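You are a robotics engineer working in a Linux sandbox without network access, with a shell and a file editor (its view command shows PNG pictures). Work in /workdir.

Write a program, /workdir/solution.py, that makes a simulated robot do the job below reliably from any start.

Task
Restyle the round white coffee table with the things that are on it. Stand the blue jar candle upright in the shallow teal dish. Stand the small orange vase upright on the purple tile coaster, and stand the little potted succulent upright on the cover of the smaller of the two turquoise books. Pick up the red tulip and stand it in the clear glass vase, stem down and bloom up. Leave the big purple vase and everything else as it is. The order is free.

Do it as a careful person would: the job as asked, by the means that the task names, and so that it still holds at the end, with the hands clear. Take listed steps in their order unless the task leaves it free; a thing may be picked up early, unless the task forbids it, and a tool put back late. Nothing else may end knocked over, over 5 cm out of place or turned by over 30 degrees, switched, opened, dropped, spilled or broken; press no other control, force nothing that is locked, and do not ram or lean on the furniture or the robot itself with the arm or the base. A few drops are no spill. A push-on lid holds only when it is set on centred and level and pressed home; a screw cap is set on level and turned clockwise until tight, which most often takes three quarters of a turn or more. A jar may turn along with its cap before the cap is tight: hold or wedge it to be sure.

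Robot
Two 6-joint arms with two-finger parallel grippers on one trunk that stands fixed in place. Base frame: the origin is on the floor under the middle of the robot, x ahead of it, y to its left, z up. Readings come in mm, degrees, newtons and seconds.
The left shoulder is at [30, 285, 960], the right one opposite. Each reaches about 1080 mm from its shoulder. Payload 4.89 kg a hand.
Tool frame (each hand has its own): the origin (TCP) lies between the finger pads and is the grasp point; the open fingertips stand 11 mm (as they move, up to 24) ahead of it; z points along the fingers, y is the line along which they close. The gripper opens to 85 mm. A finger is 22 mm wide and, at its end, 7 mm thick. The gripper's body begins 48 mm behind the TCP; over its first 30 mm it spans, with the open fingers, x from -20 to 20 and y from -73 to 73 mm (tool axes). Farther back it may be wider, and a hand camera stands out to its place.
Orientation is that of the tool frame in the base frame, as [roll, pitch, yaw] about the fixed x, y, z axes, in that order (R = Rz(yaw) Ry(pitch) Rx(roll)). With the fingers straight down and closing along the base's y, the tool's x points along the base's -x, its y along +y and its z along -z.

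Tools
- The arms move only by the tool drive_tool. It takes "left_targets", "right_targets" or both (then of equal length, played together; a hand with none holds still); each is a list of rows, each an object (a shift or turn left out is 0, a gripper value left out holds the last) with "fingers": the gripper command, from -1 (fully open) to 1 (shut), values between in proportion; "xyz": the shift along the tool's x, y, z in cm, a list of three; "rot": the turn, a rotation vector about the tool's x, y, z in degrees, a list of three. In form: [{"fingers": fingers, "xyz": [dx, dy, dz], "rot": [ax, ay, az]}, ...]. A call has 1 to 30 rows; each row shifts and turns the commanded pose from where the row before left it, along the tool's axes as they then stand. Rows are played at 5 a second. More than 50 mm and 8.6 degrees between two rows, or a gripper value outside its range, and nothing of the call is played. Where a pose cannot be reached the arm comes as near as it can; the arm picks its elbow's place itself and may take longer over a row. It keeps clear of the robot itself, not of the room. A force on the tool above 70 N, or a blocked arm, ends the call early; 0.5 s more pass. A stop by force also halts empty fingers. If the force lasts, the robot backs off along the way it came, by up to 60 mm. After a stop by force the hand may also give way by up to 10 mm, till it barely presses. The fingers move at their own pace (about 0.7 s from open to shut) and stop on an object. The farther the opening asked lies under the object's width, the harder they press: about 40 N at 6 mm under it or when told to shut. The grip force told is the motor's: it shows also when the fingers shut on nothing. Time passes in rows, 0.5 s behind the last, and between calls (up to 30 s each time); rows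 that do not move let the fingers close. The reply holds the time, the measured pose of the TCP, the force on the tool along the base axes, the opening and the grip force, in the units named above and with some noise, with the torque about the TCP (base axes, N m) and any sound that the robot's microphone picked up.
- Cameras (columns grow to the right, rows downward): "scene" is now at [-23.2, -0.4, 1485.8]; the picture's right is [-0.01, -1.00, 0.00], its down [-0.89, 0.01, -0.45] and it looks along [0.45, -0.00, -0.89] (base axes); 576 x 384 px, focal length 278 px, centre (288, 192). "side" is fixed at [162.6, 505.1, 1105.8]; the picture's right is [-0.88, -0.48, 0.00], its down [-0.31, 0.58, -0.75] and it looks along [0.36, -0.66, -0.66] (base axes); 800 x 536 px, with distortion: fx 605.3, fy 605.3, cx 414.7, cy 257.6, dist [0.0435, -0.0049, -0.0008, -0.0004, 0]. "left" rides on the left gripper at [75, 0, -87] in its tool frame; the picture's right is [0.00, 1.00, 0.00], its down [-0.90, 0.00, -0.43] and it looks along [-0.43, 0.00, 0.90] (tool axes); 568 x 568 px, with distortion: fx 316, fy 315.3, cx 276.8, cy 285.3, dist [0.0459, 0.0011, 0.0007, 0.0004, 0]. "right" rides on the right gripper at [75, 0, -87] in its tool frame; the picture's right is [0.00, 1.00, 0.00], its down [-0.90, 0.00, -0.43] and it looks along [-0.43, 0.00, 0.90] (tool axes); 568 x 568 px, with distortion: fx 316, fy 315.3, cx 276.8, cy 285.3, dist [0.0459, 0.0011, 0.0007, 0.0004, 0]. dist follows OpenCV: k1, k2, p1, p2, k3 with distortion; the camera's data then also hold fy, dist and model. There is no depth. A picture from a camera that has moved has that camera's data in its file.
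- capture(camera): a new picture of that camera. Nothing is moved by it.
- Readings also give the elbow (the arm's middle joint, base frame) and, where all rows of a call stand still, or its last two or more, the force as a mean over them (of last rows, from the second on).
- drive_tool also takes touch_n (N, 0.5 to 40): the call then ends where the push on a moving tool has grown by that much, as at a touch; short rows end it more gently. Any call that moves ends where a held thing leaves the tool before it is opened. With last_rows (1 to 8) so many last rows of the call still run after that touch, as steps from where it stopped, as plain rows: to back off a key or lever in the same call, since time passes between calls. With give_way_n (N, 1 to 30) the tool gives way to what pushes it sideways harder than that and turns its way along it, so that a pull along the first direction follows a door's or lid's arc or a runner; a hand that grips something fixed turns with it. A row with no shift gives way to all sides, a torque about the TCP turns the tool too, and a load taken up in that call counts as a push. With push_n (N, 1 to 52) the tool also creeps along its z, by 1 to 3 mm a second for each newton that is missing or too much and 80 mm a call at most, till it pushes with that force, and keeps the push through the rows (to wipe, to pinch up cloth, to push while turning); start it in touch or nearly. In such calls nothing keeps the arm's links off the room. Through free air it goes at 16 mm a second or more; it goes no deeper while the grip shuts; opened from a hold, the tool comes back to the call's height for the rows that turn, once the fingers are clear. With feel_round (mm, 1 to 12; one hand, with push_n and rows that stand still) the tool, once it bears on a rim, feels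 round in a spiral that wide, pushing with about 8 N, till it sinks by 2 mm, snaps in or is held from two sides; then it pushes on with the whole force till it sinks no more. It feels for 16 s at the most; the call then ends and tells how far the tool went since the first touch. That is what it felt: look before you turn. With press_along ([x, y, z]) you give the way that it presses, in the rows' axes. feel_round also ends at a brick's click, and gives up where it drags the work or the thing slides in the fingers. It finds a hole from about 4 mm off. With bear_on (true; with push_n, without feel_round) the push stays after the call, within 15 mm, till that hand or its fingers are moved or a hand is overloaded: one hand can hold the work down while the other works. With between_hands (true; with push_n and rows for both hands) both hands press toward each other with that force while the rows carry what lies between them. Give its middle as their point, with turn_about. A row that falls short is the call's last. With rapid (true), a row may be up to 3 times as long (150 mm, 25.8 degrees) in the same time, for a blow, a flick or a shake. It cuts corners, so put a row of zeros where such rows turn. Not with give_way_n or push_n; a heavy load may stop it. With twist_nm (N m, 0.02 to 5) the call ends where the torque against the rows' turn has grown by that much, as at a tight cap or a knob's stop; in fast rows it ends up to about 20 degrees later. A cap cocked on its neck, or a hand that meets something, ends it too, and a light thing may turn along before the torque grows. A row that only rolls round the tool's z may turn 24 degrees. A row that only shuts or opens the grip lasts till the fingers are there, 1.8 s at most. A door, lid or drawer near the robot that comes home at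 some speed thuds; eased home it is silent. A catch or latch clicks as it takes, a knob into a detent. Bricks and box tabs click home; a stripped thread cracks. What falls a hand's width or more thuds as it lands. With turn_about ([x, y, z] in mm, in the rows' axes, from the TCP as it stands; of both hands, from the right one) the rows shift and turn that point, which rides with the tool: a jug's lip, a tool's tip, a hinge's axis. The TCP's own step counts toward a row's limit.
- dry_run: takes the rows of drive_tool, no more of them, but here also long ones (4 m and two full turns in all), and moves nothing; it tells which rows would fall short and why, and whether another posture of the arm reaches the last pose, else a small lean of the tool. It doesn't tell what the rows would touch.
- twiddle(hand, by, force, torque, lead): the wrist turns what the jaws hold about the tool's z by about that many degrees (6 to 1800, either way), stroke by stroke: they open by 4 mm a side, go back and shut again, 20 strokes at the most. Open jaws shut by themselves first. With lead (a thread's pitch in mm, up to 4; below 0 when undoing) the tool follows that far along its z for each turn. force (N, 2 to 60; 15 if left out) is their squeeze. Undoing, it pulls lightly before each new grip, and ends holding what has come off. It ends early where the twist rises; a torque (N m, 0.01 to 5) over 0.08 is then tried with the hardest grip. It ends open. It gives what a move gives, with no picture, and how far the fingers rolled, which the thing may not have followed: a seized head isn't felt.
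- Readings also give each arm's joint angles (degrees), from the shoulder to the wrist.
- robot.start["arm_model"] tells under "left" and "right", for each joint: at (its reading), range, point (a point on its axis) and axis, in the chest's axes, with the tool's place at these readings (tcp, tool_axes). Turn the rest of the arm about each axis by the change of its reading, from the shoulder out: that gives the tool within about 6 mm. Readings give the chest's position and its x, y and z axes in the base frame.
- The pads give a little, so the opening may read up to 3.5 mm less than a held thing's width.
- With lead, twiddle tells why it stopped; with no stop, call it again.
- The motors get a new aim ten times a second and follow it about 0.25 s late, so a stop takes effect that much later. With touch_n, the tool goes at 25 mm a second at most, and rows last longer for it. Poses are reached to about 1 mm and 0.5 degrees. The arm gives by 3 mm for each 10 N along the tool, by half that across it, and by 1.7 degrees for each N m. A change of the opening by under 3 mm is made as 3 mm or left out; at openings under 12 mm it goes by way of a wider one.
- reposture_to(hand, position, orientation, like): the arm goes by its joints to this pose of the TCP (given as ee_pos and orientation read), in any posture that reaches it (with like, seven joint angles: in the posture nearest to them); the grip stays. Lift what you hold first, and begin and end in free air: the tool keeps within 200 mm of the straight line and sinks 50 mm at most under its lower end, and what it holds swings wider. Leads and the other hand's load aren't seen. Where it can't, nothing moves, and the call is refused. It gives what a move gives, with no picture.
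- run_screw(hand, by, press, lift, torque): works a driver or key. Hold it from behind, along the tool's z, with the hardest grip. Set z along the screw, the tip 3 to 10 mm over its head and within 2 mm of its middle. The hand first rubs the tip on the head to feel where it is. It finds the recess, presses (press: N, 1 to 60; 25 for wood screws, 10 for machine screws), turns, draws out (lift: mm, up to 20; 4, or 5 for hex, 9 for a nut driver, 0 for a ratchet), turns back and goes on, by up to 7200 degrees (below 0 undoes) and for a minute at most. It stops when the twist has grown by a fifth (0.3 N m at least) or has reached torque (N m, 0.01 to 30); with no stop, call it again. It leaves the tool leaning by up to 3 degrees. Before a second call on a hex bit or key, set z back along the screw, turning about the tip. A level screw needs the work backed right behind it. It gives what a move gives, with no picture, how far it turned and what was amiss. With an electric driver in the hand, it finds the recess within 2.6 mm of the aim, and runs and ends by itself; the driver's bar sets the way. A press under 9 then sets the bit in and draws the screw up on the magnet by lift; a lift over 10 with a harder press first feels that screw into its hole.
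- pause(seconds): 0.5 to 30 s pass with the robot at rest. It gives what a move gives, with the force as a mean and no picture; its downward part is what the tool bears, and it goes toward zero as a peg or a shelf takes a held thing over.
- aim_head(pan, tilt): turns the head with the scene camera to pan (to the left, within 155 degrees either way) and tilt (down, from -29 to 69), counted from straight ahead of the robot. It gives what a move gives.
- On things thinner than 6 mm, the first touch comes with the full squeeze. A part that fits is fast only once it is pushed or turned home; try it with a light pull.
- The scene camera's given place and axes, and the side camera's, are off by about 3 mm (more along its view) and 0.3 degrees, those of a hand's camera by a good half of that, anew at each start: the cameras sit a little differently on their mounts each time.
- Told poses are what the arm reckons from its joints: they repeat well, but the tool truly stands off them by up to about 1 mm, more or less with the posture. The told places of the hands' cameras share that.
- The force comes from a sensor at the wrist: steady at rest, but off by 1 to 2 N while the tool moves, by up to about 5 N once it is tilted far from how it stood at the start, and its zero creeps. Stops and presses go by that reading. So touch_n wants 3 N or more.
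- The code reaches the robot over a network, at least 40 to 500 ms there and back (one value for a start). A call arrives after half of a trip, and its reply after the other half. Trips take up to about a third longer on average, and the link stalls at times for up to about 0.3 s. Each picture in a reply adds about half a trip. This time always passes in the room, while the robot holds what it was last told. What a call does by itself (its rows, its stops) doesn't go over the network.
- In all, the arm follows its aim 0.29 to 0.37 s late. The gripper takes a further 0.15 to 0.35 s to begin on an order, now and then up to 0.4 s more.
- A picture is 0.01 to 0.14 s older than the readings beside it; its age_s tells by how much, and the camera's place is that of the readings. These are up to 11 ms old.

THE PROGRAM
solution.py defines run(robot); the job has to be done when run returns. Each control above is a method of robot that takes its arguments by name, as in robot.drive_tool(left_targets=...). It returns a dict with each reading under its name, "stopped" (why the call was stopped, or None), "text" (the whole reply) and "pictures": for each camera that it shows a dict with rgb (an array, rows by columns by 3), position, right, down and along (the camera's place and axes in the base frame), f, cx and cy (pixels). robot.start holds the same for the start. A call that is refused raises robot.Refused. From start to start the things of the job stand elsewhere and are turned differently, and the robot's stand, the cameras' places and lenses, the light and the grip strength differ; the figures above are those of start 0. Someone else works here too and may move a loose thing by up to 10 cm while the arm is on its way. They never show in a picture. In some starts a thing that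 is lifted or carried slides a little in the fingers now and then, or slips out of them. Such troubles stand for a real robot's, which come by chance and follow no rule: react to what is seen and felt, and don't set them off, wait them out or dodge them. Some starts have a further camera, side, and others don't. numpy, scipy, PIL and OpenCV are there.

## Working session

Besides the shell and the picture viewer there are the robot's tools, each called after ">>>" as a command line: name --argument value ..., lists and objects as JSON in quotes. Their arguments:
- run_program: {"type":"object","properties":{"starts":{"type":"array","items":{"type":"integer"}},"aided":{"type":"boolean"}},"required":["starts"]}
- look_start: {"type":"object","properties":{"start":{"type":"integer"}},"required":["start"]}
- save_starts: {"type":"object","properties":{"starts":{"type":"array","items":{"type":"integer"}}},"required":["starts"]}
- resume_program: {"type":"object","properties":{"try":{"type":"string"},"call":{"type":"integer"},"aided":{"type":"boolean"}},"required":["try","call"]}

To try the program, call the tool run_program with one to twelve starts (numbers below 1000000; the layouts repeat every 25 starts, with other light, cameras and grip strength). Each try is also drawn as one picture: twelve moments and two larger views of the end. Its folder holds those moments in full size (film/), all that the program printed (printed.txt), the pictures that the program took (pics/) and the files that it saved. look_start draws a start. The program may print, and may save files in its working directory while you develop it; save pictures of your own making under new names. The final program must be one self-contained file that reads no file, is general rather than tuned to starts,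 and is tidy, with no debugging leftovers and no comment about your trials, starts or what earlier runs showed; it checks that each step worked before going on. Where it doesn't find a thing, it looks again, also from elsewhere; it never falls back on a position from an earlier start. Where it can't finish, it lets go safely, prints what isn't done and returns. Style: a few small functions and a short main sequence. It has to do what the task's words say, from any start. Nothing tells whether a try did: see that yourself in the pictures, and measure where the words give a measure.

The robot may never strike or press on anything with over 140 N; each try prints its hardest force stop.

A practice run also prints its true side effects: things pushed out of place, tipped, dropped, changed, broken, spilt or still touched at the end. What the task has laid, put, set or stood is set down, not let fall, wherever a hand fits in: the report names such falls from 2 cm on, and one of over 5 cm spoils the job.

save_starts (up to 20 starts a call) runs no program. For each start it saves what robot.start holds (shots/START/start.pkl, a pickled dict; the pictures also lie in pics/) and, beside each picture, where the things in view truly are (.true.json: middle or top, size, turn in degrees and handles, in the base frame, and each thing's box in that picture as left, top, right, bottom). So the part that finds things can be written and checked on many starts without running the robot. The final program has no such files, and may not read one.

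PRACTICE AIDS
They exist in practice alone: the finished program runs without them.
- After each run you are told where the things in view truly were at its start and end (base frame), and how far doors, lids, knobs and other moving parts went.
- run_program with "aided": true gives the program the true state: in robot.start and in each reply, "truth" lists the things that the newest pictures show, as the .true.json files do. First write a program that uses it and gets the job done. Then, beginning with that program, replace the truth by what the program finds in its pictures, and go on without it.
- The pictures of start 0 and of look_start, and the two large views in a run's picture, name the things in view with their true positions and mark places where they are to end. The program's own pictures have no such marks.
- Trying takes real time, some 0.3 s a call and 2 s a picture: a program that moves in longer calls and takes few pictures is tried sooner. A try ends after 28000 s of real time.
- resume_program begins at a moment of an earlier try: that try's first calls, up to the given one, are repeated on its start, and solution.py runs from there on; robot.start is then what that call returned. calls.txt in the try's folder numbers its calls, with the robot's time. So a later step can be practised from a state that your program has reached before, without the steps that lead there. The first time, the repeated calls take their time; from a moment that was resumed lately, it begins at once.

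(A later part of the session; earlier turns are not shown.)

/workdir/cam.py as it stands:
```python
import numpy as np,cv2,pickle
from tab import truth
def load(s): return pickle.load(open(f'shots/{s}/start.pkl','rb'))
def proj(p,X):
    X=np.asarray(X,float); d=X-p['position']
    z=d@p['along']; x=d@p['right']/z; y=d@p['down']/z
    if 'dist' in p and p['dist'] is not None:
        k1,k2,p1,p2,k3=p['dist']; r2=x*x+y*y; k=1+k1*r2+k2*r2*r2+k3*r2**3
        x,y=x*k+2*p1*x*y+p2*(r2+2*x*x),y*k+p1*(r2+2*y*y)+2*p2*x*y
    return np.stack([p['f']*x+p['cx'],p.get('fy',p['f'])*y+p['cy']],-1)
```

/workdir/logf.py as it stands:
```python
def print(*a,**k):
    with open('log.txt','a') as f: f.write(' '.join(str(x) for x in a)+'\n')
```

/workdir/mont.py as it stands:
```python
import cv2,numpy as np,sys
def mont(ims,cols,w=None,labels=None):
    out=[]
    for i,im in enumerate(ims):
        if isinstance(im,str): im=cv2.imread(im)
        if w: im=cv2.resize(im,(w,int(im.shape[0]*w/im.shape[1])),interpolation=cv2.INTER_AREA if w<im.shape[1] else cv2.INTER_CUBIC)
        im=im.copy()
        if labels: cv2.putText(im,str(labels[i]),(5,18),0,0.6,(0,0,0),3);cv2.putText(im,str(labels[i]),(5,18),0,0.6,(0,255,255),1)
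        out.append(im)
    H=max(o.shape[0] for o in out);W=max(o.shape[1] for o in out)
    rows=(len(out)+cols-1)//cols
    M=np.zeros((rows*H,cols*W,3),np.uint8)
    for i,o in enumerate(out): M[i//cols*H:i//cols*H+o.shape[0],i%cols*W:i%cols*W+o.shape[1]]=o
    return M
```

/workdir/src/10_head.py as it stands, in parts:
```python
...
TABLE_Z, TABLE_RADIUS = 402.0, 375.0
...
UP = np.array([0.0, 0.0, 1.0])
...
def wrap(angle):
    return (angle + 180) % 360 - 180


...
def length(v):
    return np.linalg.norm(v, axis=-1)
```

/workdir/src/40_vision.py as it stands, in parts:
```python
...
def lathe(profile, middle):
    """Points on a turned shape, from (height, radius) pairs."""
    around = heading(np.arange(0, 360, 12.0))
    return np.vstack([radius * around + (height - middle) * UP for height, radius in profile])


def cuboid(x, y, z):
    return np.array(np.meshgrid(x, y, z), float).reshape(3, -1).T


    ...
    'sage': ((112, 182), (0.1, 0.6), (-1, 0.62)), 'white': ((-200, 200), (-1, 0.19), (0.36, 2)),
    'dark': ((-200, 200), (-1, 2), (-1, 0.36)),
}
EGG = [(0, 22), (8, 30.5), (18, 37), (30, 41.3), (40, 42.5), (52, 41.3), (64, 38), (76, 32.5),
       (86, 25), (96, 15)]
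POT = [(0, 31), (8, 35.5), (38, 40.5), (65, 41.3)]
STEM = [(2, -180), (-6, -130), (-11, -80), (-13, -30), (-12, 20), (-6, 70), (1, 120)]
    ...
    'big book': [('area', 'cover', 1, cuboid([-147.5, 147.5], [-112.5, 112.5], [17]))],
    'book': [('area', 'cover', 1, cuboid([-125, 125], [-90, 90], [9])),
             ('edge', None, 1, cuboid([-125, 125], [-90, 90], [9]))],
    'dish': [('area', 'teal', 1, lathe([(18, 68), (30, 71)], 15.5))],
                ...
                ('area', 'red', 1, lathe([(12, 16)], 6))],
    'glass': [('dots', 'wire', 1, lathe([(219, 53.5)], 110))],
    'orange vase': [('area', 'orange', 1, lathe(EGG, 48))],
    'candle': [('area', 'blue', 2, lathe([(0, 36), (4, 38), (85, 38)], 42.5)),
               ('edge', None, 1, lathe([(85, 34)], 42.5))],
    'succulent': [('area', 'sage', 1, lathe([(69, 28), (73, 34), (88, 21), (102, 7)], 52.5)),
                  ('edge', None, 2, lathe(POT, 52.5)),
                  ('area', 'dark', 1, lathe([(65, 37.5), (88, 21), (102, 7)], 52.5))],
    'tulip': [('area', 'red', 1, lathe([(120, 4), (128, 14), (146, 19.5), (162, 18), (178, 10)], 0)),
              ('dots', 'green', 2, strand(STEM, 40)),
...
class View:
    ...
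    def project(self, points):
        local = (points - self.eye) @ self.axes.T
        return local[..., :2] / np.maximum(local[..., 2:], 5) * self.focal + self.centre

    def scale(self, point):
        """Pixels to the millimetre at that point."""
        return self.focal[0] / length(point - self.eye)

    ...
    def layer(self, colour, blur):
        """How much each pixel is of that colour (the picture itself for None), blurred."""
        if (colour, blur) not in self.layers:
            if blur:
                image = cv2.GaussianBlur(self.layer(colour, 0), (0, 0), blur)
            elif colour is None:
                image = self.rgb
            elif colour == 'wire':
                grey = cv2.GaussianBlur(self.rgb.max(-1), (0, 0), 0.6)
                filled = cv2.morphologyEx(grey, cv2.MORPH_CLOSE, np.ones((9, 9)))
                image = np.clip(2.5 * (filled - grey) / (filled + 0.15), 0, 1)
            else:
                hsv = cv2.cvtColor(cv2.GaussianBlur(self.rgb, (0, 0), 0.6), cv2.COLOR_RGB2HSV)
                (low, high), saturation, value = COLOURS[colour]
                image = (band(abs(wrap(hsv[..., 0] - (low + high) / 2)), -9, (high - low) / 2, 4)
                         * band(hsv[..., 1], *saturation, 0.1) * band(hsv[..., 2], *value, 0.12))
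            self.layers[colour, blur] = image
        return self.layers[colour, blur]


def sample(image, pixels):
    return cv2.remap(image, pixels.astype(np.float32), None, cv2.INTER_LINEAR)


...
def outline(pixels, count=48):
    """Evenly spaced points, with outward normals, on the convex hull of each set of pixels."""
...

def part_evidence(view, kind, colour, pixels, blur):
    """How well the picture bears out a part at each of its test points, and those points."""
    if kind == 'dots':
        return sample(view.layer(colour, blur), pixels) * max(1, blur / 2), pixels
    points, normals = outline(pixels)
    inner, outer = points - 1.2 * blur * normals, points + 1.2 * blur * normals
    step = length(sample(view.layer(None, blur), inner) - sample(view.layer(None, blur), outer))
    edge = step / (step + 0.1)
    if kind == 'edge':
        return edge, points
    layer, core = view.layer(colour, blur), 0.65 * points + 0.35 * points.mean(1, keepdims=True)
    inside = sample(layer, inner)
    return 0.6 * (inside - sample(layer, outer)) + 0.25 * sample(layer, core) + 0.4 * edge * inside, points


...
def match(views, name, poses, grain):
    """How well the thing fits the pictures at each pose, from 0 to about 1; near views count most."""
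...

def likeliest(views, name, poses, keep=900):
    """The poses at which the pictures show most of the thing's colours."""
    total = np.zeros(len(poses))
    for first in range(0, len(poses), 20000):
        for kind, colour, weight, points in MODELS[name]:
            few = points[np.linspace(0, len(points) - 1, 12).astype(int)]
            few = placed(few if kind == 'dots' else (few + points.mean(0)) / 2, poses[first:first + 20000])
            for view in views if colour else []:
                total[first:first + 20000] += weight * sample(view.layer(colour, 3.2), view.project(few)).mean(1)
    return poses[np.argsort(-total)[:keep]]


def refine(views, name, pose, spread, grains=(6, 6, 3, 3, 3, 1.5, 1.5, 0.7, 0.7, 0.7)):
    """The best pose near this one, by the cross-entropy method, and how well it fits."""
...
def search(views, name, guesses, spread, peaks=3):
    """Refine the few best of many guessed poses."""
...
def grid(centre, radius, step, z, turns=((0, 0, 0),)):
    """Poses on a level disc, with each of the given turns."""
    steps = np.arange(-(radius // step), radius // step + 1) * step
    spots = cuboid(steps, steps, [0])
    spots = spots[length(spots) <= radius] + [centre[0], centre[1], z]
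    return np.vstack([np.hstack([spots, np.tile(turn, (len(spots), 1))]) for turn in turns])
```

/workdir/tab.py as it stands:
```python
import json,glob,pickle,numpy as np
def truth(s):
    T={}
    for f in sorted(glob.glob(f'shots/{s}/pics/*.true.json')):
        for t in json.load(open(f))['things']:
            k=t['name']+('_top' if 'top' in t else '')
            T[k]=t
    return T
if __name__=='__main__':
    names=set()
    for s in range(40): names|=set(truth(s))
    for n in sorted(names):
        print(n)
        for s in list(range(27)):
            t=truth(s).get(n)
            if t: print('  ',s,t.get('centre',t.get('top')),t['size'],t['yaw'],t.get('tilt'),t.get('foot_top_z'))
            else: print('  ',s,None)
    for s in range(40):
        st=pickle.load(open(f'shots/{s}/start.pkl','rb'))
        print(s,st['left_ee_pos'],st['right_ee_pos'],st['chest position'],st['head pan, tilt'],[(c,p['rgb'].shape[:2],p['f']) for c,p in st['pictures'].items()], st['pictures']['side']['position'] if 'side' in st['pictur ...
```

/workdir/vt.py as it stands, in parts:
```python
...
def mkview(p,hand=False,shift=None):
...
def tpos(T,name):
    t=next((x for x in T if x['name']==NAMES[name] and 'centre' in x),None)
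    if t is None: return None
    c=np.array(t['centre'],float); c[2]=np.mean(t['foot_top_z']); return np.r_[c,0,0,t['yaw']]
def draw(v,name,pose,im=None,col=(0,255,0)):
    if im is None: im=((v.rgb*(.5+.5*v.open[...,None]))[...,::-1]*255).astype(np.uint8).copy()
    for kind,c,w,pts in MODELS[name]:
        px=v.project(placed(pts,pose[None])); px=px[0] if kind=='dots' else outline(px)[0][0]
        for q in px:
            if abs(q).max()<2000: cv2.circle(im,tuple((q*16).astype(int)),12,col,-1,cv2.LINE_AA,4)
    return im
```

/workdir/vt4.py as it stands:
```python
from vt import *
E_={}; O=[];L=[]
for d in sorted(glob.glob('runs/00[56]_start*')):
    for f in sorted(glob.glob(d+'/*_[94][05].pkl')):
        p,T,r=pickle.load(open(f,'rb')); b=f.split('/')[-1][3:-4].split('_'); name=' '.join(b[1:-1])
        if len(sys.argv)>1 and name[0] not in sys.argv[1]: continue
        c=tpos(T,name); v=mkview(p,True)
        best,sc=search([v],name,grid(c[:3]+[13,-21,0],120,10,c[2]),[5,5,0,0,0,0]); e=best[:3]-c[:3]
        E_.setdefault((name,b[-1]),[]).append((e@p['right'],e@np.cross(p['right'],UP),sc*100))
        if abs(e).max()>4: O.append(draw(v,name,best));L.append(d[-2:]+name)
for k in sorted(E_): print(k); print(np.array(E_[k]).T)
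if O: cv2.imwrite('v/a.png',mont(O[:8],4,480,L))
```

View /workdir/v/a.png

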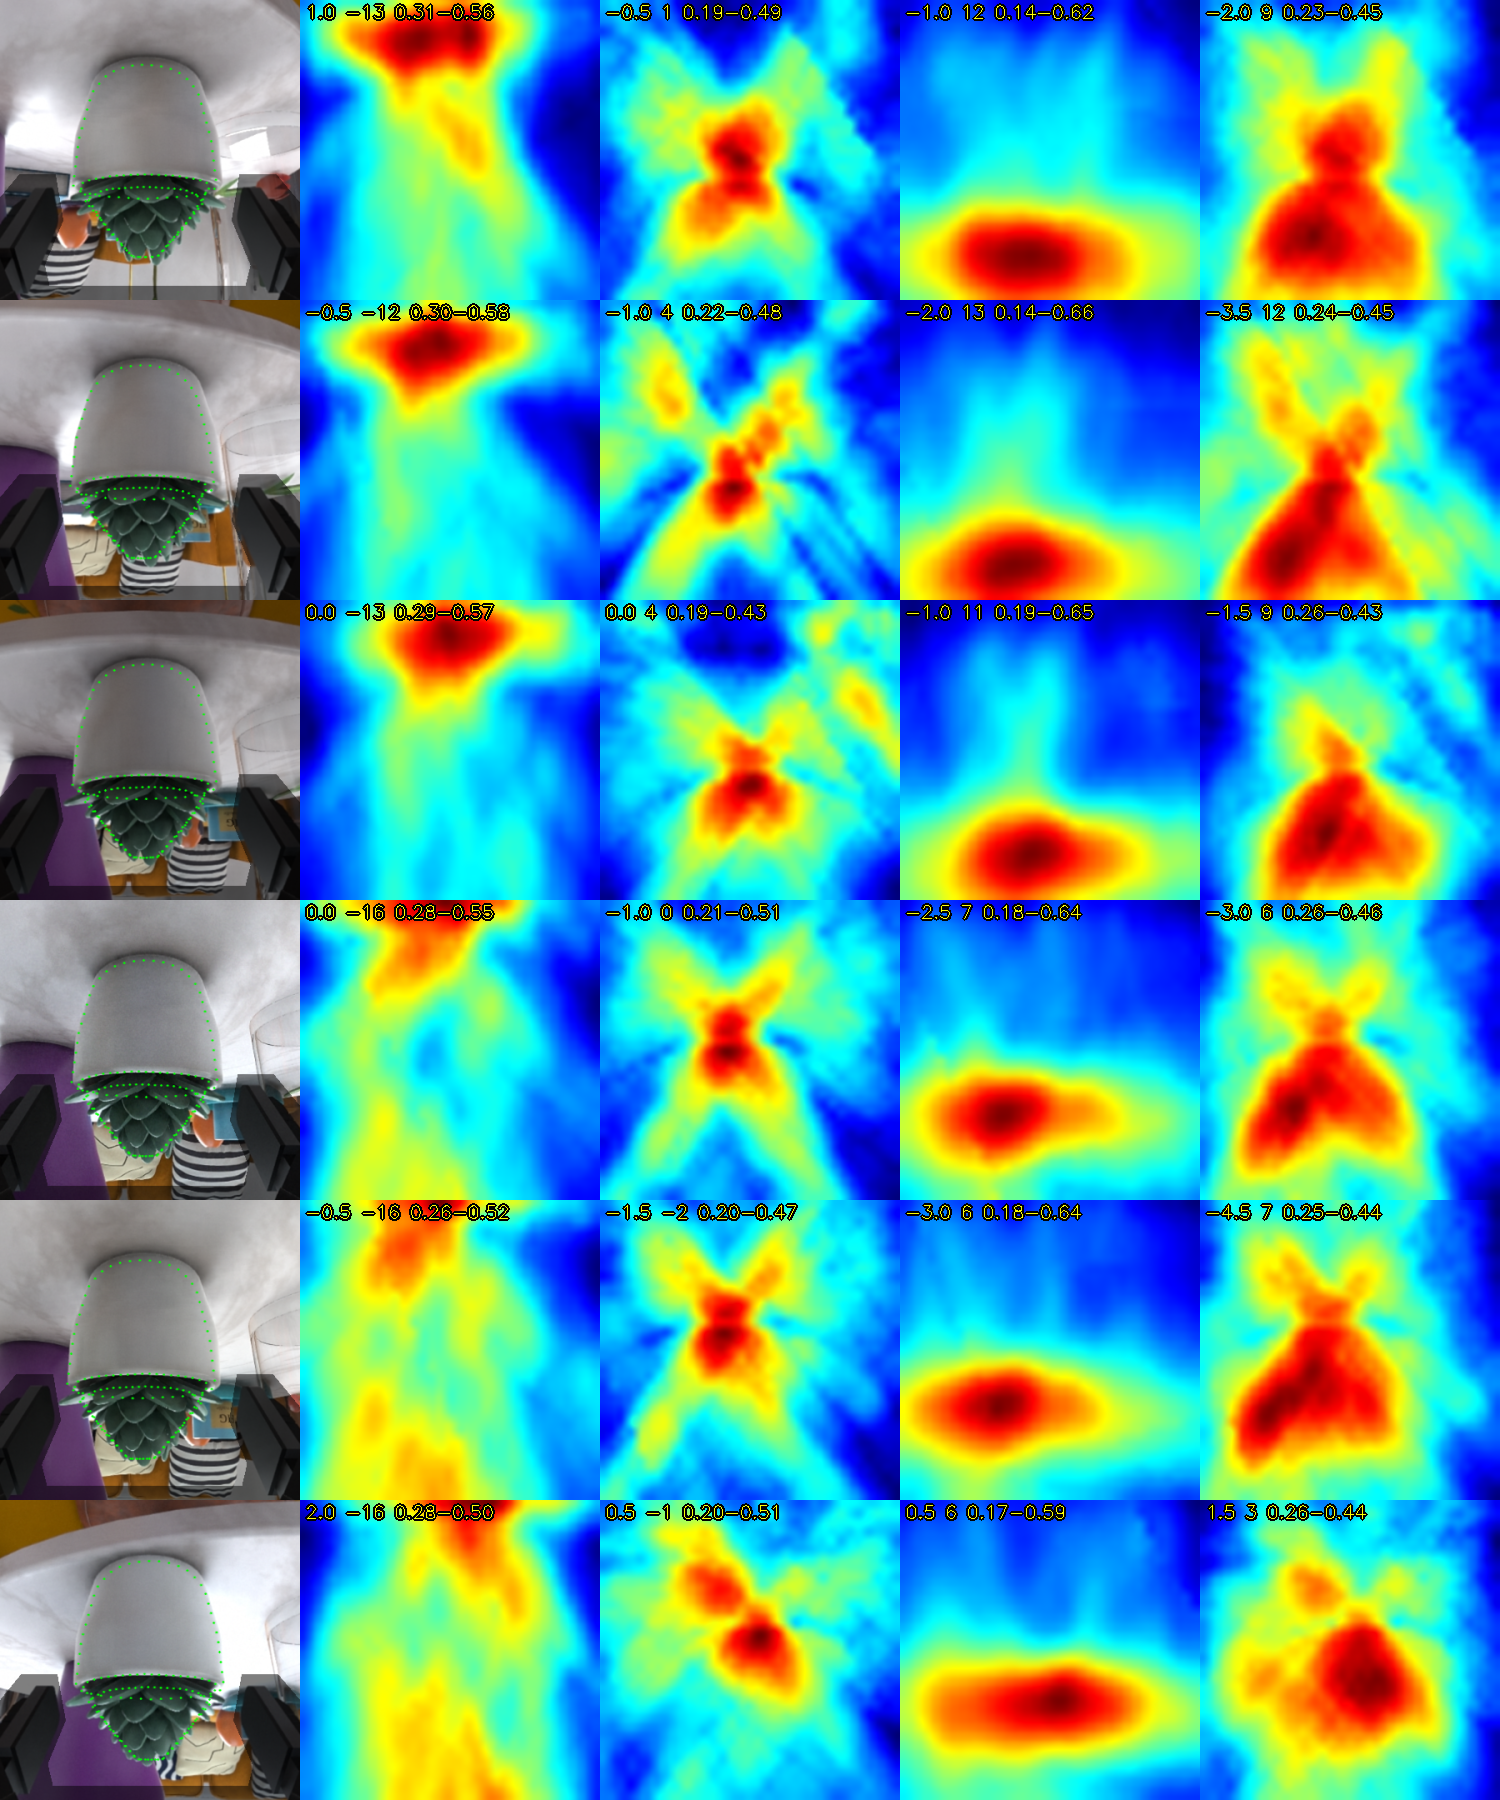

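```bash
cd /workdir && python3 - <<'E'
s=open('src/40_vision.py').read()
a=s.index("    'succulent': [("); b=s.index("    'tulip': [(")
s=s[:a]+"""    'succulent': [('area', 'sage', 1, lathe([(66.5, 30), (73, 34), (88, 21), (102, 7)], 52.5)),
                  ('edge', None, 2, lathe(POT, 52.5))],
"""+s[b:]
s=s.replace("    'dark': ((-200, 200), (-1, 2), (-1, 0.36)),\n","")
s=s.replace("POT = [(0, 31), (8, 35.5), (38, 40.5), (65, 41.3)]","POT = [(0, 31), (8, 35.5), (38, 40.7), (66, 41.7)]")
s=s.replace("""EGG = [(0, 22), (8, 30.5), (18, 37), (30, 41.3), (40, 42.5), (52, 41.3), (64, 38), (76, 32.5),
       (86, 25), (96, 15)]""","""EGG = [(0, 22), (8, 30.2), (18, 36.5), (30, 40.7), (40, 41.9), (52, 40.7), (64, 37.4), (76, 32),
       (86, 24.6), (96, 15)]""")
open('src/40_vision.py','w').write(s)
E
python3 vt4.py so
cat > vt6.py <<'E'
from vt import *
MID={'purple vase':138,'big book':17,'book':9+34,'dish':15.5,'coaster':6,'glass':110,'orange vase':48+52,'candle':42.5,'succulent':52.5,'tulip':19}
E_={};O=[]
for d in sorted(glob.glob('runs/008_start*')):
    D=pickle.load(open(d+'/survey.pkl','rb')); T=D['truth']+list(truth(int(d[-2:])).values())
    V=[mkview(D['scene']),mkview(D['left'],True),mkview(D['right'],True)]; t0=time.time()
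    tab,sc=search(V,'table',grid([700,0],400,25,TABLE_Z),[12,12,0,0,0,0],1); P=tpos(T,'purple vase')
    E_.setdefault('table',[]).append([*(tab[:2]-P[:2]),0,sc*100,time.time()-t0]); ims=[draw(v,'table',tab) for v in V]
    for n,m in MID.items():
        t0=time.time()
        turns=[(0,0,0)]; sp=[5,5,0,0,0,0]
        if 'book' in n: turns=[(0,0,y) for y in range(0,180,10)]; sp[5]=4
        if n=='tulip': turns=[(-87,0,y) for y in range(0,360,8)]; sp[5]=4
        b,sc=search(V,n,grid(tab,375,10,TABLE_Z+m,turns),sp); c=tpos(T,n)
        E_.setdefault(n,[]).append([*(b[:2]-c[:2]),(b[5]-c[5]+90)%180-90 if 'book' in n else wrap(b[5]-c[5]) if n=='tulip' else 0,sc*100,time.time()-t0])
        for v,im in zip(V,ims): draw(v,n,b,im)
    O.append(ims)
for k in E_: print(k); print(np.array(E_[k]).T[[0,1,2,3] if 'book' in k or k=='tulip' else [0,1,3]],'t',np.array(E_[k])[:,4].mean().round(1))
cv2.imwrite('v/a.png',mont(O[0]+O[8],3,660))
E
time python3 vt6.py
```

```text
('orange vase', '45')
[[ 2.5 -0.1  2.1 -0.4  0.5  1.3 -0.1  2.6 -0.8]
 [ 3.3  3.3  4.3  1.4  1.5  5.8  3.4  1.9  1.4]
 [58.1 57.7 63.9 68.2 70.6 67.2 69.2 63.6 72.3]]
('orange vase', '90')
[[ 4.7  1.9 -2.8 -1.3  1.7 -0.3  0.5  1.1 -0.6  2.1 -0.3]
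 [-0.3  3.1  0.4  2.4  4.1  2.   1.5  5.8  3.1  1.3  2.1]
 [56.9 53.1 70.8 58.3 59.2 63.4 79.1 61.5 64.5 60.  64.1]]
('succulent', '45')
[[ 1.2 -1.5 -1.   0.   0.1 -1.8  0.2 -1.4  0.3 -1.4  1.3  0.6]
 [-1.2 -0.4  1.4  4.3 -1.9 -0.3 -5.  -4.1  1.1 -1.7 -5.5 -1.4]
 [43.5 50.5 49.5 45.8 47.3 39.4 43.9 47.6 45.4 46.9 50.2 48.1]]
('succulent', '90')
[[ 0.5 -0.6 -1.6 -2.1  0.7 -2.1 -1.1 -1.4  1.5 -1.  -2.4  1.4  0.3]
 [-5.2 -0.4 -0.2 10.6 -0.3 -2.1  2.8 -3.5  2.2 -1.5  0.4 -5.5 -1.3]
 [46.8 49.2 48.7 32.4 48.2 44.6 47.  50.9 41.1 41.6 48.9 52.1 50.8]]Traceback (most recent call last):
  File "/workdir/vt6.py", line 15, in <module>
    E_.setdefault(n,[]).append([*(b[:2]-c[:2]),(b[5]-c[5]+90)%180-90 if 'book' in n else wrap(b[5]-c[5]) if n=='tulip' else 0,sc*100,time.time()-t0])
                                        ~^^^^
TypeError: 'NoneType' object is not subscriptable

real	0m6.089s
user	0m6.155s
sys	0m0.280s
```

```bash
cd /workdir && cat > vt7.py <<'E'
from vt import *
name=sys.argv[1]
D=[]
for d in sorted(glob.glob('runs/00[567]_start*')):
    for f in sorted(glob.glob(d+'/*'+name.split()[-1]+'_[94][05].pkl')):
        p,T,r=pickle.load(open(f,'rb')); D.append([mkview(p,True),tpos(T,name),p['right']])
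prof=np.array({'orange vase':[(0,22),(4,27),(10,33),(20,38.5),(30,41.5),(40,42.5),(52,41.3),(64,38),(76,32.5),(86,25),(96,15)],'succulent':[(0,31),(6,35),(20,38),(40,40.7),(66,41.7)],'candle':[(0,36),(4,38),(85,38)]}[name],float)
mid={'orange vase':48,'succulent':52.5,'candle':42.5}[name]; part=MODELS[name][-1 if name=='succulent' else 0]
def setm(pr): MODELS[name]=[part[:3]+(lathe(pr,mid),)]
P=[c.copy() for v,c,r in D]
for it in range(4):
    setm(prof); offs=[]
    for i,(v,c,r) in enumerate(D):
        u,w=np.meshgrid(np.arange(-3,3.1,.25),np.arange(-2,2.1,.5)); ps=c+np.c_[u.reshape(-1,1)*r+w.reshape(-1,1)*UP,np.zeros((u.size,3))]
        k=match([v],name,ps,.7).argmax(); P[i]=ps[k]; offs.append((u.flat[k],w.flat[k]))
    dz=np.mean(offs,0)[1]
    for q in P: q[2]-=dz
    def S(pr): setm(pr); return np.mean([match([v],name,q[None],.7)[0] for (v,c,r),q in zip(D,P)])
    best=S(prof)
    for rep in range(2):
      for j,col in [(j,1) for j in range(len(prof))]+[(-1,0),(0,0)]:
        for dlt in (1,-1,.4,-.4):
            q=prof.copy(); q[j,col]+=dlt; s=S(q)
            if s>best: best,prof=s,q
    print(round(best,3),np.mean(offs,0),np.std(offs,0),prof.round(1).tolist())
E
python3 vt7.py 'orange vase' & python3 vt7.py succulent; wait; python3 vt7.py candle; python3 -c "
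from tab import truth
for s in range(25,37): print(s,[k for k in ('Coastal Houses book','glass vase','purple vase') if k not in truth(s)],end=' ')"
```

```text
0.476 [-0.1 -0.6] [1.3 1.3] [[0.0, 31.6], [6.0, 35.0], [20.0, 37.0], [40.0, 40.7], [65.6, 41.3]]
0.482 [-0.1 -0.3] [1.1 1.3] [[0.0, 32.0], [6.0, 35.0], [20.0, 37.0], [40.0, 40.7], [65.2, 41.3]]
0.482 [-0. -0.] [1.1 1.3] [[0.0, 32.0], [6.0, 35.0], [20.0, 37.0], [40.0, 40.7], [65.2, 41.3]]
0.482 [-0. -0.] [1.1 1.3] [[0.0, 32.0], [6.0, 35.0], [20.0, 37.0], [40.0, 40.7], [65.2, 41.3]]
0.726 [0.1 1.3] [0.9 0.8] [[2.0, 22.0], [4.0, 25.0], [10.0, 30.2], [20.0, 36.1], [30.0, 39.7], [40.0, 42.1], [52.0, 41.7], [64.0, 38.6], [76.0, 33.1], [86.0, 26.0], [96.8, 15.4]]
0.748 [0.1 0.2] [0.9 0.7] [[4.0, 22.0], [4.0, 23.0], [10.0, 29.2], [20.0, 36.5], [30.0, 40.1], [40.0, 42.1], [52.0, 41.7], [64.0, 38.6], [76.0, 33.1], [86.0, 26.4], [96.8, 14.8]]
0.75 [0.1 0.1] [0.9 0.7] [[4.0, 22.0], [4.0, 22.0], [10.0, 29.2], [20.0, 36.1], [30.0, 40.1], [40.0, 42.1], [52.0, 41.7], [64.0, 38.6], [76.0, 33.1], [86.0, 26.4], [96.8, 14.8]]
0.75 [0.1 0. ] [0.9 0.7] [[4.0, 22.0], [4.0, 22.0], [10.0, 29.2], [20.0, 36.1], [30.0, 40.1], [40.0, 42.1], [52.0, 41.7], [64.0, 38.6], [76.0, 33.1], [86.0, 26.4], [96.8, 14.8]]
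0.543 [0.4 0.3] [1.  1.1] [[1.0, 35.0], [4.0, 36.0], [85.0, 38.0]]
0.558 [0.3 0.2] [0.9 1.1] [[1.4, 35.0], [4.0, 35.6], [85.4, 38.0]]
0.56 [ 0.3 -0.1] [0.9 1.2] [[1.4, 35.0], [4.0, 35.6], [85.4, 38.0]]
0.56 [ 0.3 -0.1] [0.9 1.2] [[1.4, 35.0], [4.0, 35.6], [85.4, 38.0]]
25 [] 26 ['Coastal Houses book'] 27 [] 28 [] 29 [] 30 [] 31 [] 32 [] 33 [] 34 [] 35 [] 36 [] 
```

```bash
cd /workdir && python3 - <<'E'
s=open('src/40_vision.py').read()
a=s.index("EGG = ["); b=s.index("STEM = ")
s=s[:a]+"""EGG = [(1, 17), (10, 29), (20, 36.2), (30, 40.2), (41, 42.1), (52, 41.7), (64, 38.6), (76, 33.1),
       (86, 26.3), (96.5, 15)]
POT = [(0, 32), (6, 35), (40, 40.7), (65.3, 41.3)]
"""+s[b:]
s=s.replace("lathe([(0, 36), (4, 38), (85, 38)], 42.5)","lathe([(1, 35.3), (85, 38)], 42.5)").replace("(66.5, 30)","(66, 30)")
open('src/40_vision.py','w').write(s)
s=open('vt6.py').read()
s=s.replace("c=tpos(T,n)\n","c=tpos(T,n); c=b if c is None else c\n")
open('vt6.py','w').write(s)
E
python3 vt4.py & time python3 vt6.py > v/o.txt; wait; cat v/o.txt
```

```text
('candle', '45')
[[-0.3  1.8  0.8  0.9  0.1  0.5  0.1 -1.3 -1.3 -0.8]
 [-2.2  0.4 -0.7  1.5 -1.6 -0.3  1.8  1.1 -0.8 -2. ]
 [50.8 65.6 72.4 63.5 68.1 53.7 59.7 63.6 46.9 60. ]]
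('candle', '90')
[[ 0.7  2.2  0.7  0.9  0.2  0.9  0.5  0.3 -1.2 -1.  -0.6]
 [-1.6  0.2 -0.8  1.2 -1.2 -0.3  1.8  2.1  0.6 -1.9 -1.1]
 [39.7 57.  59.5 52.4 56.5 45.9 52.4 47.8 54.6 43.6 58.3]]
('orange vase', '45')
[[ 0.9 -1.2  0.7  0.2  0.4  0.7 -0.9  1.2 -0.5]
 [-0.6 -0.   0.9 -1.2 -0.8  3.   0.5 -1.6 -1. ]
 [68.1 67.4 79.1 80.8 80.3 80.1 78.8 75.9 66.1]]
('orange vase', '90')
[[ 2.3  0.9 -1.1 -1.1  0.5  0.2  0.4  0.6 -0.9  1.1 -0.5]
 [-1.7 -0.1 -1.   0.   1.1 -0.7 -0.9  3.3  0.6 -1.4 -0.5]
 [58.2 74.8 78.4 78.3 84.7 75.2 85.  75.8 84.3 84.  80.9]]
('succulent', '45')
[[ 0.9 -1.3 -0.9 -0.3  0.6 -0.6 -1.1 -0.7 -0.2 -0.9  0.8  0.6]
 [-0.   0.   1.3  4.8  0.2  3.7 -4.3 -4.3  2.  -4.7 -4.5 -0.9]
 [44.4 51.  49.9 46.5 48.5 45.1 46.9 47.9 45.1 50.2 51.8 50.2]]
('succulent', '90')
[[ 0.9 -0.3 -1.7 -1.6  0.2 -2.  -2.6 -1.   1.6 -1.1 -1.6  1.2 -0. ]
 [-3.2  0.6  0.7  9.5 -0.4 -1.2 -5.7 -3.3  3.7 -1.1 -5.   0.6 -0.4]
 [48.8 50.6 51.4 35.3 49.1 45.5 45.1 50.2 39.9 44.2 48.6 54.5 51.9]]
table
[[-110.5 -115.9 -118.6 -112.8 -116.  -117.4 -113.9 -109.6 -114.5 -118.4 -110.  -113.1]
 [ 144.1  135.2  134.3  132.6  133.3  143.7  137.5  134.2  142.5  144.3  136.8  137.6]
 [  41.9   43.1   42.1   38.    41.2   41.9   42.1   42.4   41.9   38.4   40.3   46. ]] t 0.1
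purple vase
[[ 2.2 -2.3 -5.7  1.6 -1.  -1.9 -2.4  2.6  1.3  3.2  2.   0.9]
 [ 3.2  2.3  2.7 -1.9 -2.   0.5  0.5 -2.6  0.2 -1.3 -1.9 -0.4]
 [48.3 49.3 44.6 47.5 50.5 48.7 48.2 50.1 48.7 48.4 47.9 52.2]] t 0.2
big book
[[-1.7  0.  -4.6 -7.2 -8.1 -8.5 -2.3 -3.4 -4.2 -9.2 -3.  -2.2]
 [-0.5  0.  -0.4  1.5 -1.5 -0.4 -1.8 -3.8 -0.5  0.9 -3.  -1.5]
 [-0.1  0.  -0.3 -0.1 -0.2 -0.3  0.2 -0.4  0.  -0.1 -0.1 -0.3]
 [40.9 41.6 39.7 41.5 42.2 41.1 39.2 41.8 42.7 40.1 39.4 39.1]] t 0.4
book
[[-33.9  -1.3 -36.7 -40.7 -76.7  -5.1 -34.2 -35.5  -1.7 -45.9 -33.8 -38.1]
 [ 88.3   0.1  83.9  85.4   1.2   0.2  84.1  81.5   0.4 -26.2  83.1  82.5]
 [-84.6  -0.5 -84.2 -83.9   6.2   0.4 -83.7 -84.2   0.4 -89.6 -84.1 -83.9]
 [ 39.7  49.3  41.8  41.2  42.1  45.5  41.4  39.3  47.5  39.9  40.2  40.6]] t 0.6
dish
[[ 1.2 -0.9  0.1 -2.9 -1.7 -3.3 -0.6  2.8  0.7 -1.5  1.6  0.8]
 [ 2.1  0.4  0.3  2.3 -2.1  0.6 -2.3 -2.3  0.   1.8 -2.4 -1.9]
 [66.1 65.3 58.8 67.1 67.8 74.8 65.5 69.7 71.2 67.2 74.3 66.6]] t 0.2
coaster
[[ 0.7  2.8  1.1 -1.5 -0.6 -1.7 -0.4  1.6 -2.1 -1.7  2.7  2.3]
 [-0.6 -1.   1.   1.7 -2.1 -1.  -1.9 -1.5  1.3  0.4 -3.8 -1.6]
 [47.2 52.6 45.  54.6 50.8 50.9 48.9 46.  45.4 49.  52.3 52. ]] t 0.3
glass
[[501.7 318.5 461.4 442.6 253.8 452.3 420.1 451.3 518.8 217.7 439.2 320.9]
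 [406.2 308.7 254.7 293.8 587.6 306.6 330.5 223.9 266.7 610.5 345.8 252.2]
 [ 31.4  31.8  45.4  37.   34.9  39.5  36.4  34.1  37.7  32.9  37.5  33.3]] t 0.1
orange vase
[[ 0.  -1.5  3.8  0.3 -1.4 -4.1 -1.9  2.5  0.1  4.   2.6  3.5]
 [ 0.9  2.3  5.   3.1  0.7  1.2  1.2 -2.   0.6  3.6 -2.  -0.1]
 [57.3 53.9 50.1 53.1 62.3 55.4 51.4 59.2 61.2 55.2 58.2 53.1]] t 0.3
candle
[[ 0.7 -0.9 -0.1 -1.9 -1.2 -1.8 -2.   2.7  0.9  2.8  3.4  3.2]
 [ 4.   2.6  1.6  1.5 -2.9 -0.   3.4  0.5 -0.3 -0.4 -2.6 -3.5]
 [53.8 57.6 55.5 46.5 59.4 56.2 46.4 60.5 49.8 52.6 51.9 60.2]] t 0.3
succulent
[[ 2.  -1.1 -0.5 -0.4 -2.5 -4.8 -0.6  2.2  1.   3.2  1.7  2.7]
 [ 3.6  2.8  1.  -1.4 -0.6  3.1  2.7  1.1  1.8  2.7 -0.4  1.4]
 [53.8 53.5 49.9 51.7 55.8 52.9 52.8 55.  54.2 53.2 55.7 51.7]] t 0.3
tulip
[[ -0.3  -4.4  -3.   -3.3  -5.6  -5.3  -3.3  -0.9   1.2  -2.7  -0.9  -2.5]
 [ -1.6  -4.    1.5  -3.8  -0.8  -2.6  -0.9  -4.5   6.2  -4.1  -4.8  -1.2]
 [-89.7 -90.8 -90.2 -89.5 -89.6 -89.5 -89.9 -89.8 -89.6 -89.4 -89.9 -89.9]
 [ 65.3  53.5  53.2  55.6  57.8  60.7  59.9  64.   59.7  50.1  68.4  56. ]] t 1.9
real	0m58.198s
user	1m8.770s
sys	0m0.996s
```

```bash
cd /workdir && python3 - <<'E'
s=open('src/40_vision.py').read()
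s=s.replace("""    'book': [('area', 'cover', 1, cuboid([-125, 125], [-90, 90], [9])),
             ('edge', None, 1, cuboid([-125, 125], [-90, 90], [9]))],""","""    'book': [('dots', 'cover', 0.3, cuboid([-115, -40, 40, 115], [-80, 80], [9])),
             ('edge', None, 2, cuboid([-125, 125], [-90, 90], [9])),
             ('edge', None, 1, cuboid([-125, 125], [-90, 90], [-9, 9]))],""")
s=s.replace("('dots', 'wire', 1,","('ring', 'wire', 1,")
s=s.replace("""    points, normals = outline(pixels)
    inner,""","""    points, normals = outline(pixels)
    if kind == 'ring':
        on, *beside = [sample(view.layer(colour, blur), points + way * (2 * blur + 4) * normals)
                       for way in (0, -1, 1)]
        return (on - np.maximum(*beside)) * max(1, blur / 2), points
    inner,""")
s=s.replace("keep=900","keep=4500")
s=s.replace("few if kind == 'dots' else (few + points.mean(0)) / 2","(few + points.mean(0)) / 2 if kind == 'area' else few")
open('src/40_vision.py','w').write(s)
E
cat > vt8.py <<'E'
from vt import *
for d in sorted(glob.glob('runs/008_start*')):
    D=pickle.load(open(d+'/survey.pkl','rb')); T=D['truth']+list(truth(int(d[-2:])).values())
    V=[mkview(D['scene']),mkview(D['left'],True),mkview(D['right'],True)]; P=tpos(T,'purple vase'); o=[]
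    for n in sys.argv[1:]:
        c=tpos(T,n); t0=time.time()
        G=grid(P[:2]+[-30,261],70,7,c[2],[(0,0,y) for y in range(0,180,6)]) if n=='book' else grid(P[:2]+[-115,138],330,9,c[2]); sp=[4,4,0,0,0,3*(n=='book')]
        S=np.concatenate([match(V,n,g,6 if n=='glass' else 3) for g in np.array_split(G,8)]); R=[]
        for _ in range(5):
            top=G[S.argmax()]; s0=S.max(); b,sc=refine(V,n,top,sp); R.append('%4.0f:%2.0f>%2.0f'%(length(b[:2]-c[:2]),s0*100,sc*100))
            S[length(G[:,:3]-top[:3])+length(wrap(G[:,3:]-top[3:]))<25]=-1
        o+=[n,*R,'%.1fs'%(time.time()-t0),[round(match([v],n,c[None],.7)[0],2) for v in V] if n=='book' else [round(float(refine([v],n,c,sp)[1]),2) for v in V]]
    print(*o)
E
python3 vt8.py glass > v/o.txt & python3 vt8.py book | cut -c1-80; wait; cat v/o.txt
```

```text
book    1:60>56   52:55>50    1:54>56   92:53>45   48:52>45 1.0s [np.float64(0.6
book    2:59>57    2:53>57   53:50>48   53:50>48    2:49>57 1.0s [np.float64(0.6
book    4:57>55   91:54>51   49:52>50   69:50>47  106:50>47 0.9s [np.float64(0.5
book    5:57>57   93:52>48   44:51>48   44:49>48    5:49>57 0.9s [np.float64(0.6
book    3:57>58   71:52>50    3:51>58   53:50>48    3:49>58 0.9s [np.float64(0.6
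book    4:56>56   33:52>50   95:50>48   33:49>50   95:49>48 0.9s [np.float64(0.6
book    3:57>56   92:51>48   48:50>48   92:48>48    3:48>56 1.0s [np.float64(0.6
book    3:55>55   34:50>47   82:49>45   65:49>45   48:49>46 1.0s [np.float64(0.5
book    1:57>57   37:51>49   65:50>48   54:50>48   54:50>48 0.9s [np.float64(0.6
book    8:57>55    3:52>54    2:51>54   63:51>46   50:50>47 1.0s [np.float64(0.6
book    4:56>56   24:51>48   89:49>47   24:48>48    4:47>56 0.9s [np.float64(0.6
book    3:57>55   32:52>50   89:50>47   68:49>46    3:48>55 1.0s [np.float64(0.6
glass    5:13>39  364: 7> 4  425: 7> 2  531: 7> 5  431: 6> 4 0.3s [0.11, 0.05, 0.62]
glass  192: 7> 4  257: 6> 1    3: 5>11  401: 4> 3  526: 4>-3 0.3s [0.05, -0.0, 0.28]
glass  224: 8> 7    3: 6>11  177: 6> 0  224: 5> 2  142: 5> 0 0.3s [-0.07, 0.03, 0.29]
glass    2: 9>17  411: 7> 5  174: 6> 2   88: 4>-2  123: 4> 3 0.3s [0.15, 0.04, 0.3]
glass  299: 9> 5  360: 6> 1  139: 6>-1    3: 5>13  331: 4> 1 0.3s [0.08, -0.02, 0.3]
glass  528: 7> 4  160: 6> 2  231: 4> 3    5: 4>13  304: 4> 3 0.3s [0.13, 0.05, 0.3]
glass  341: 8> 5    4: 8>25  202: 7> 5  252: 5> 2  213: 5> 1 0.3s [0.12, 0.03, 0.46]
glass  268: 9> 5  323: 8> 5  343: 7> 4  316: 5> 2  286: 4> 4 0.3s [0.2, 0.02, 0.31]
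glass    3: 9>18  248: 6> 5  359: 6> 4  346: 6> 0  306: 5> 3 0.3s [0.16, 0.07, 0.33]
glass  344: 7> 6  265: 7>-1  513: 6> 5  182: 6>-1  369: 5> 4 0.3s [0.05, 0.03, 0.23]
glass    2:15>27  387: 7> 2  415: 7> 7  140: 7> 3  457: 6> 4 0.3s [-0.02, 0.06, 0.46]
glass  332: 9> 5  149: 7> 3  275: 6> 3  349: 6> 4  525: 4>-0 0.3s [0.04, 0.01, 0.25]
```

```bash
cd /workdir && cat > vt9.py <<'E'
from vt import *
O=[]
for s in (26,27,30,34):
    D=pickle.load(open(f'runs/008_start{s}/survey.pkl','rb')); T=D['truth']+list(truth(s).values())
    V=[mkview(D['right'],True),mkview(D['left'],True),mkview(D['scene'])]; c=tpos(T,'glass')
    for k,v in enumerate(V):
        u=v.project(c[:3]); r=int(150*v.scale(c[:3])); im=(v.rgb[...,::-1]*255).astype(np.uint8)
        O.append(cv2.getRectSubPix(im,(2*r,2*r),tuple(u)))
        if k==0: O.append(cv2.getRectSubPix(cv2.cvtColor((v.layer('wire',0)*255).astype(np.uint8),cv2.COLOR_GRAY2BGR),(2*r,2*r),tuple(u)))
cv2.imwrite('v/a.png',mont(O,4,380))
E
python3 vt9.py
```

```text
(no output)
```

View /workdir/v/a.png

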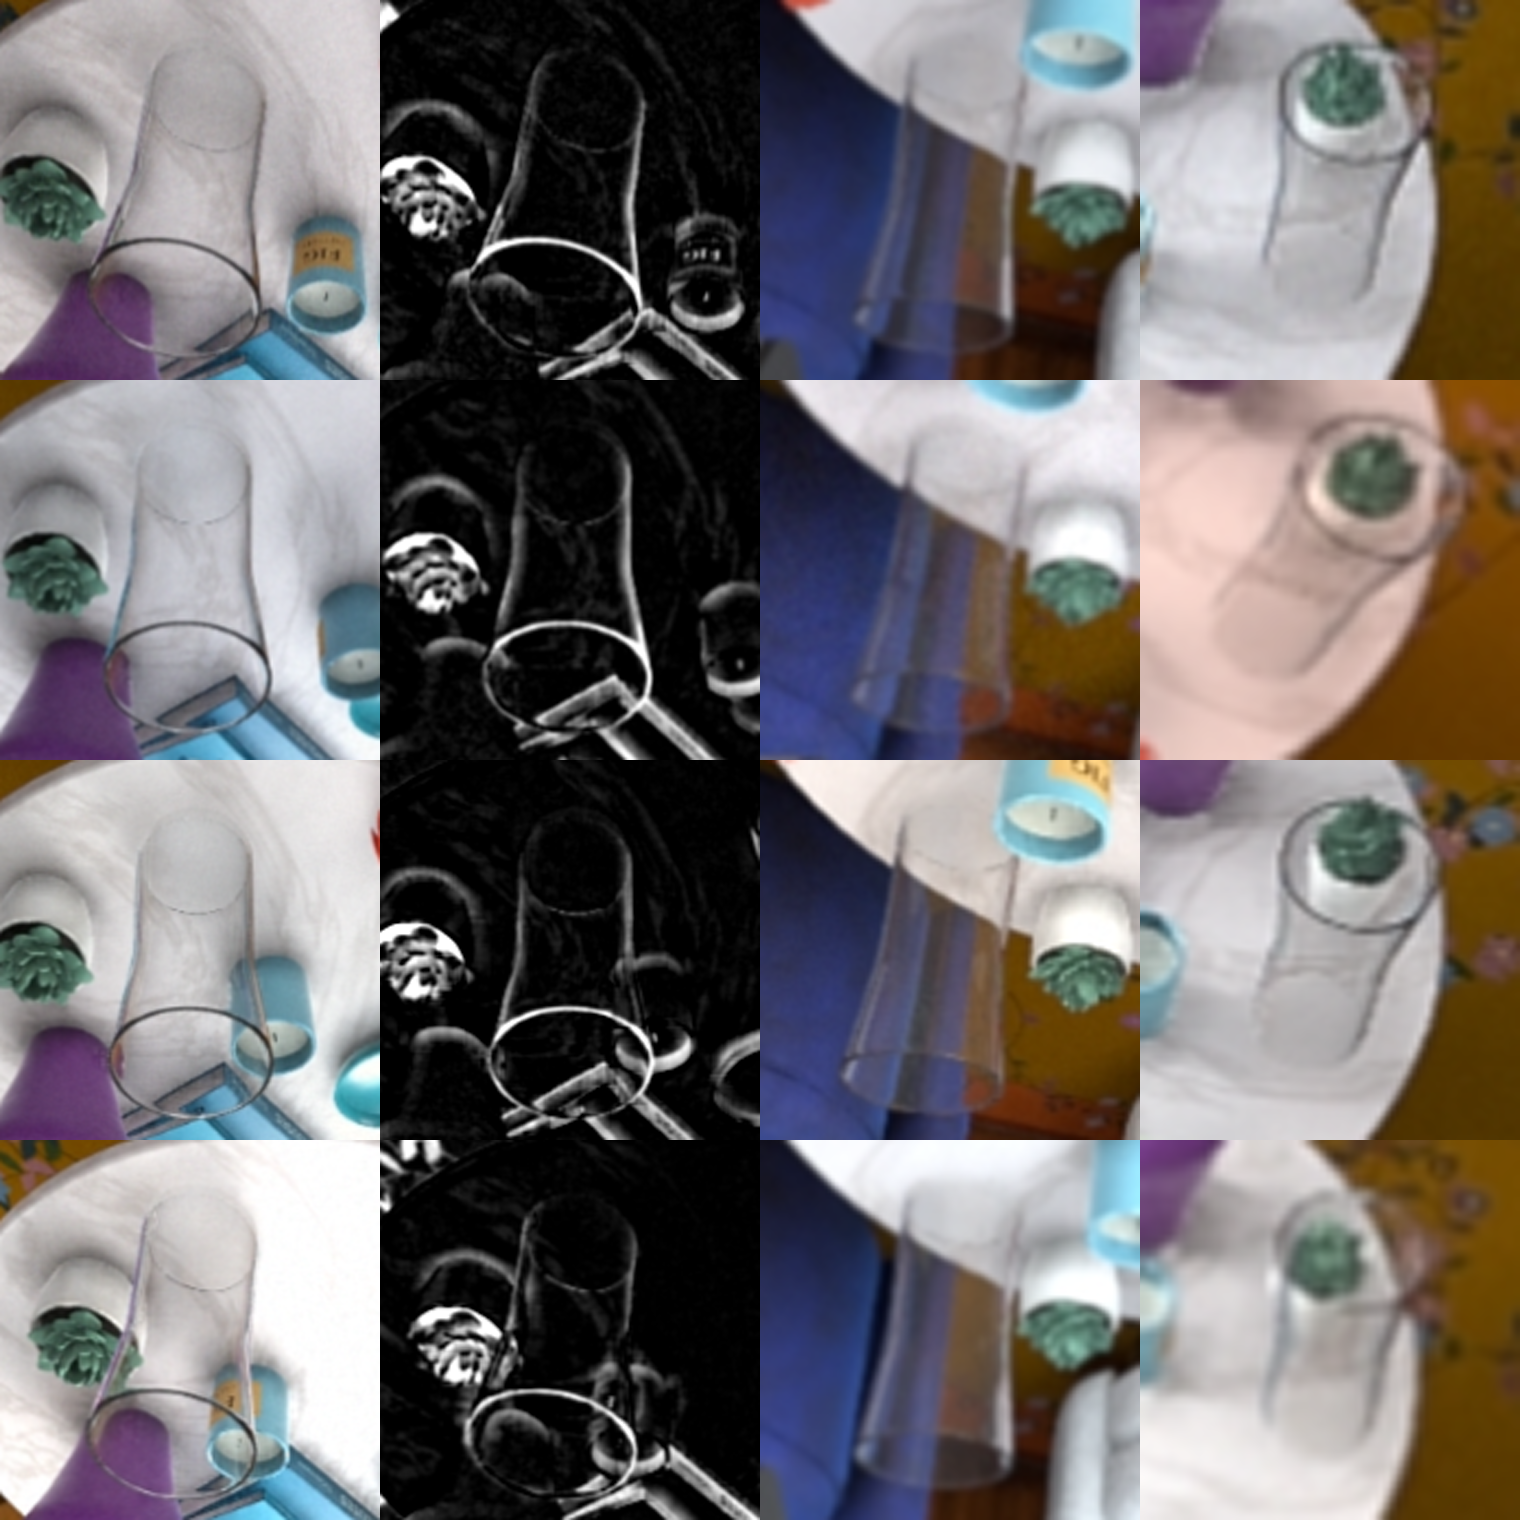

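```bash
cd /workdir && python3 - <<'E'
s=open('src/40_vision.py').read()
s=s.replace("""[('ring', 'wire', 1, lathe([(219, 53.5)], 110))],""","""[('line', None, 2, lathe([(219, 53.5)], 110)),
              ('line', None, 1, lathe([(0, 42), (140, 44)], 110))],""")
a=s.index("    if kind == 'ring':"); b=s.index("    inner, outer = points")
s=s[:a]+"""    if kind == 'line':
        image = view.layer(None, 0.8)
        return ridge(image, points, 3 * normals) - ridge(image, points, 3 * normals[..., ::-1] * [1, -1]), points
"""+s[b:]
s=s.replace("def part_evidence(",'''def ridge(image, points, across):
    """How much each point stands out from both of its neighbours, from 0 to 1."""
    on = sample(image, points)
    height = ((on - sample(image, points + across)) * (on - sample(image, points - across))).sum(-1)
    height = np.sqrt(np.maximum(height, 0))
    return height / (height + 0.05)


def part_evidence(''')
a=s.index("            elif colour == 'wire':"); b=s.index("            else:\n                hsv")
s=s[:a]+s[b:]
open('src/40_vision.py','w').write(s)
E
sed -i 's/330,9,c/330,5,c/' vt8.py; python3 vt8.py glass
```

```text
glass    5:21>36  144:10>11  388: 9>10  326: 8>10   30: 8> 8 1.4s [0.21, 0.16, 0.54]
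glass    4:20>29  530:16>18  570:14>15  547:13>14  508:10>12 1.3s [0.22, 0.17, 0.4]
glass    3:20>26   93:10>12  153:10>12  212:10>12  205: 9>11 1.3s [0.18, 0.15, 0.47]
glass    2:20>25  427:11>14  110:10>11  522: 8>11  173: 8> 9 1.3s [0.33, 0.21, 0.41]
glass    3:21>29  512:13>13  243:10>11  489:10>12  523:10>10 1.3s [0.2, 0.21, 0.44]
glass    5:23>30  147:11>13   89: 9>10  418: 9>10  457: 8> 9 1.3s [0.24, 0.16, 0.41]
glass    4:17>30  350:10>11  111: 9>13  157: 9>10  559: 9>12 1.3s [0.23, 0.13, 0.49]
glass    2:31>35  463:10>11  497:10>12  478: 9>10  534: 9>11 1.3s [0.36, 0.2, 0.49]
glass    3:22>27  524: 9> 9  438: 9> 9  100: 8>10  526: 8> 9 1.3s [0.2, 0.15, 0.42]
glass    4:16>24  490:14>15  527:12>14  551:11>12  527:11>13 1.5s [0.1, 0.21, 0.47]
glass    2:24>27  380:11>12  158:10>11  312:10>11  111: 9> 9 1.5s [0.15, 0.16, 0.43]
glass    0:26>29  136:11>12  252:10>10  316:10>10  499: 9>12 1.5s [0.24, 0.19, 0.37]
```

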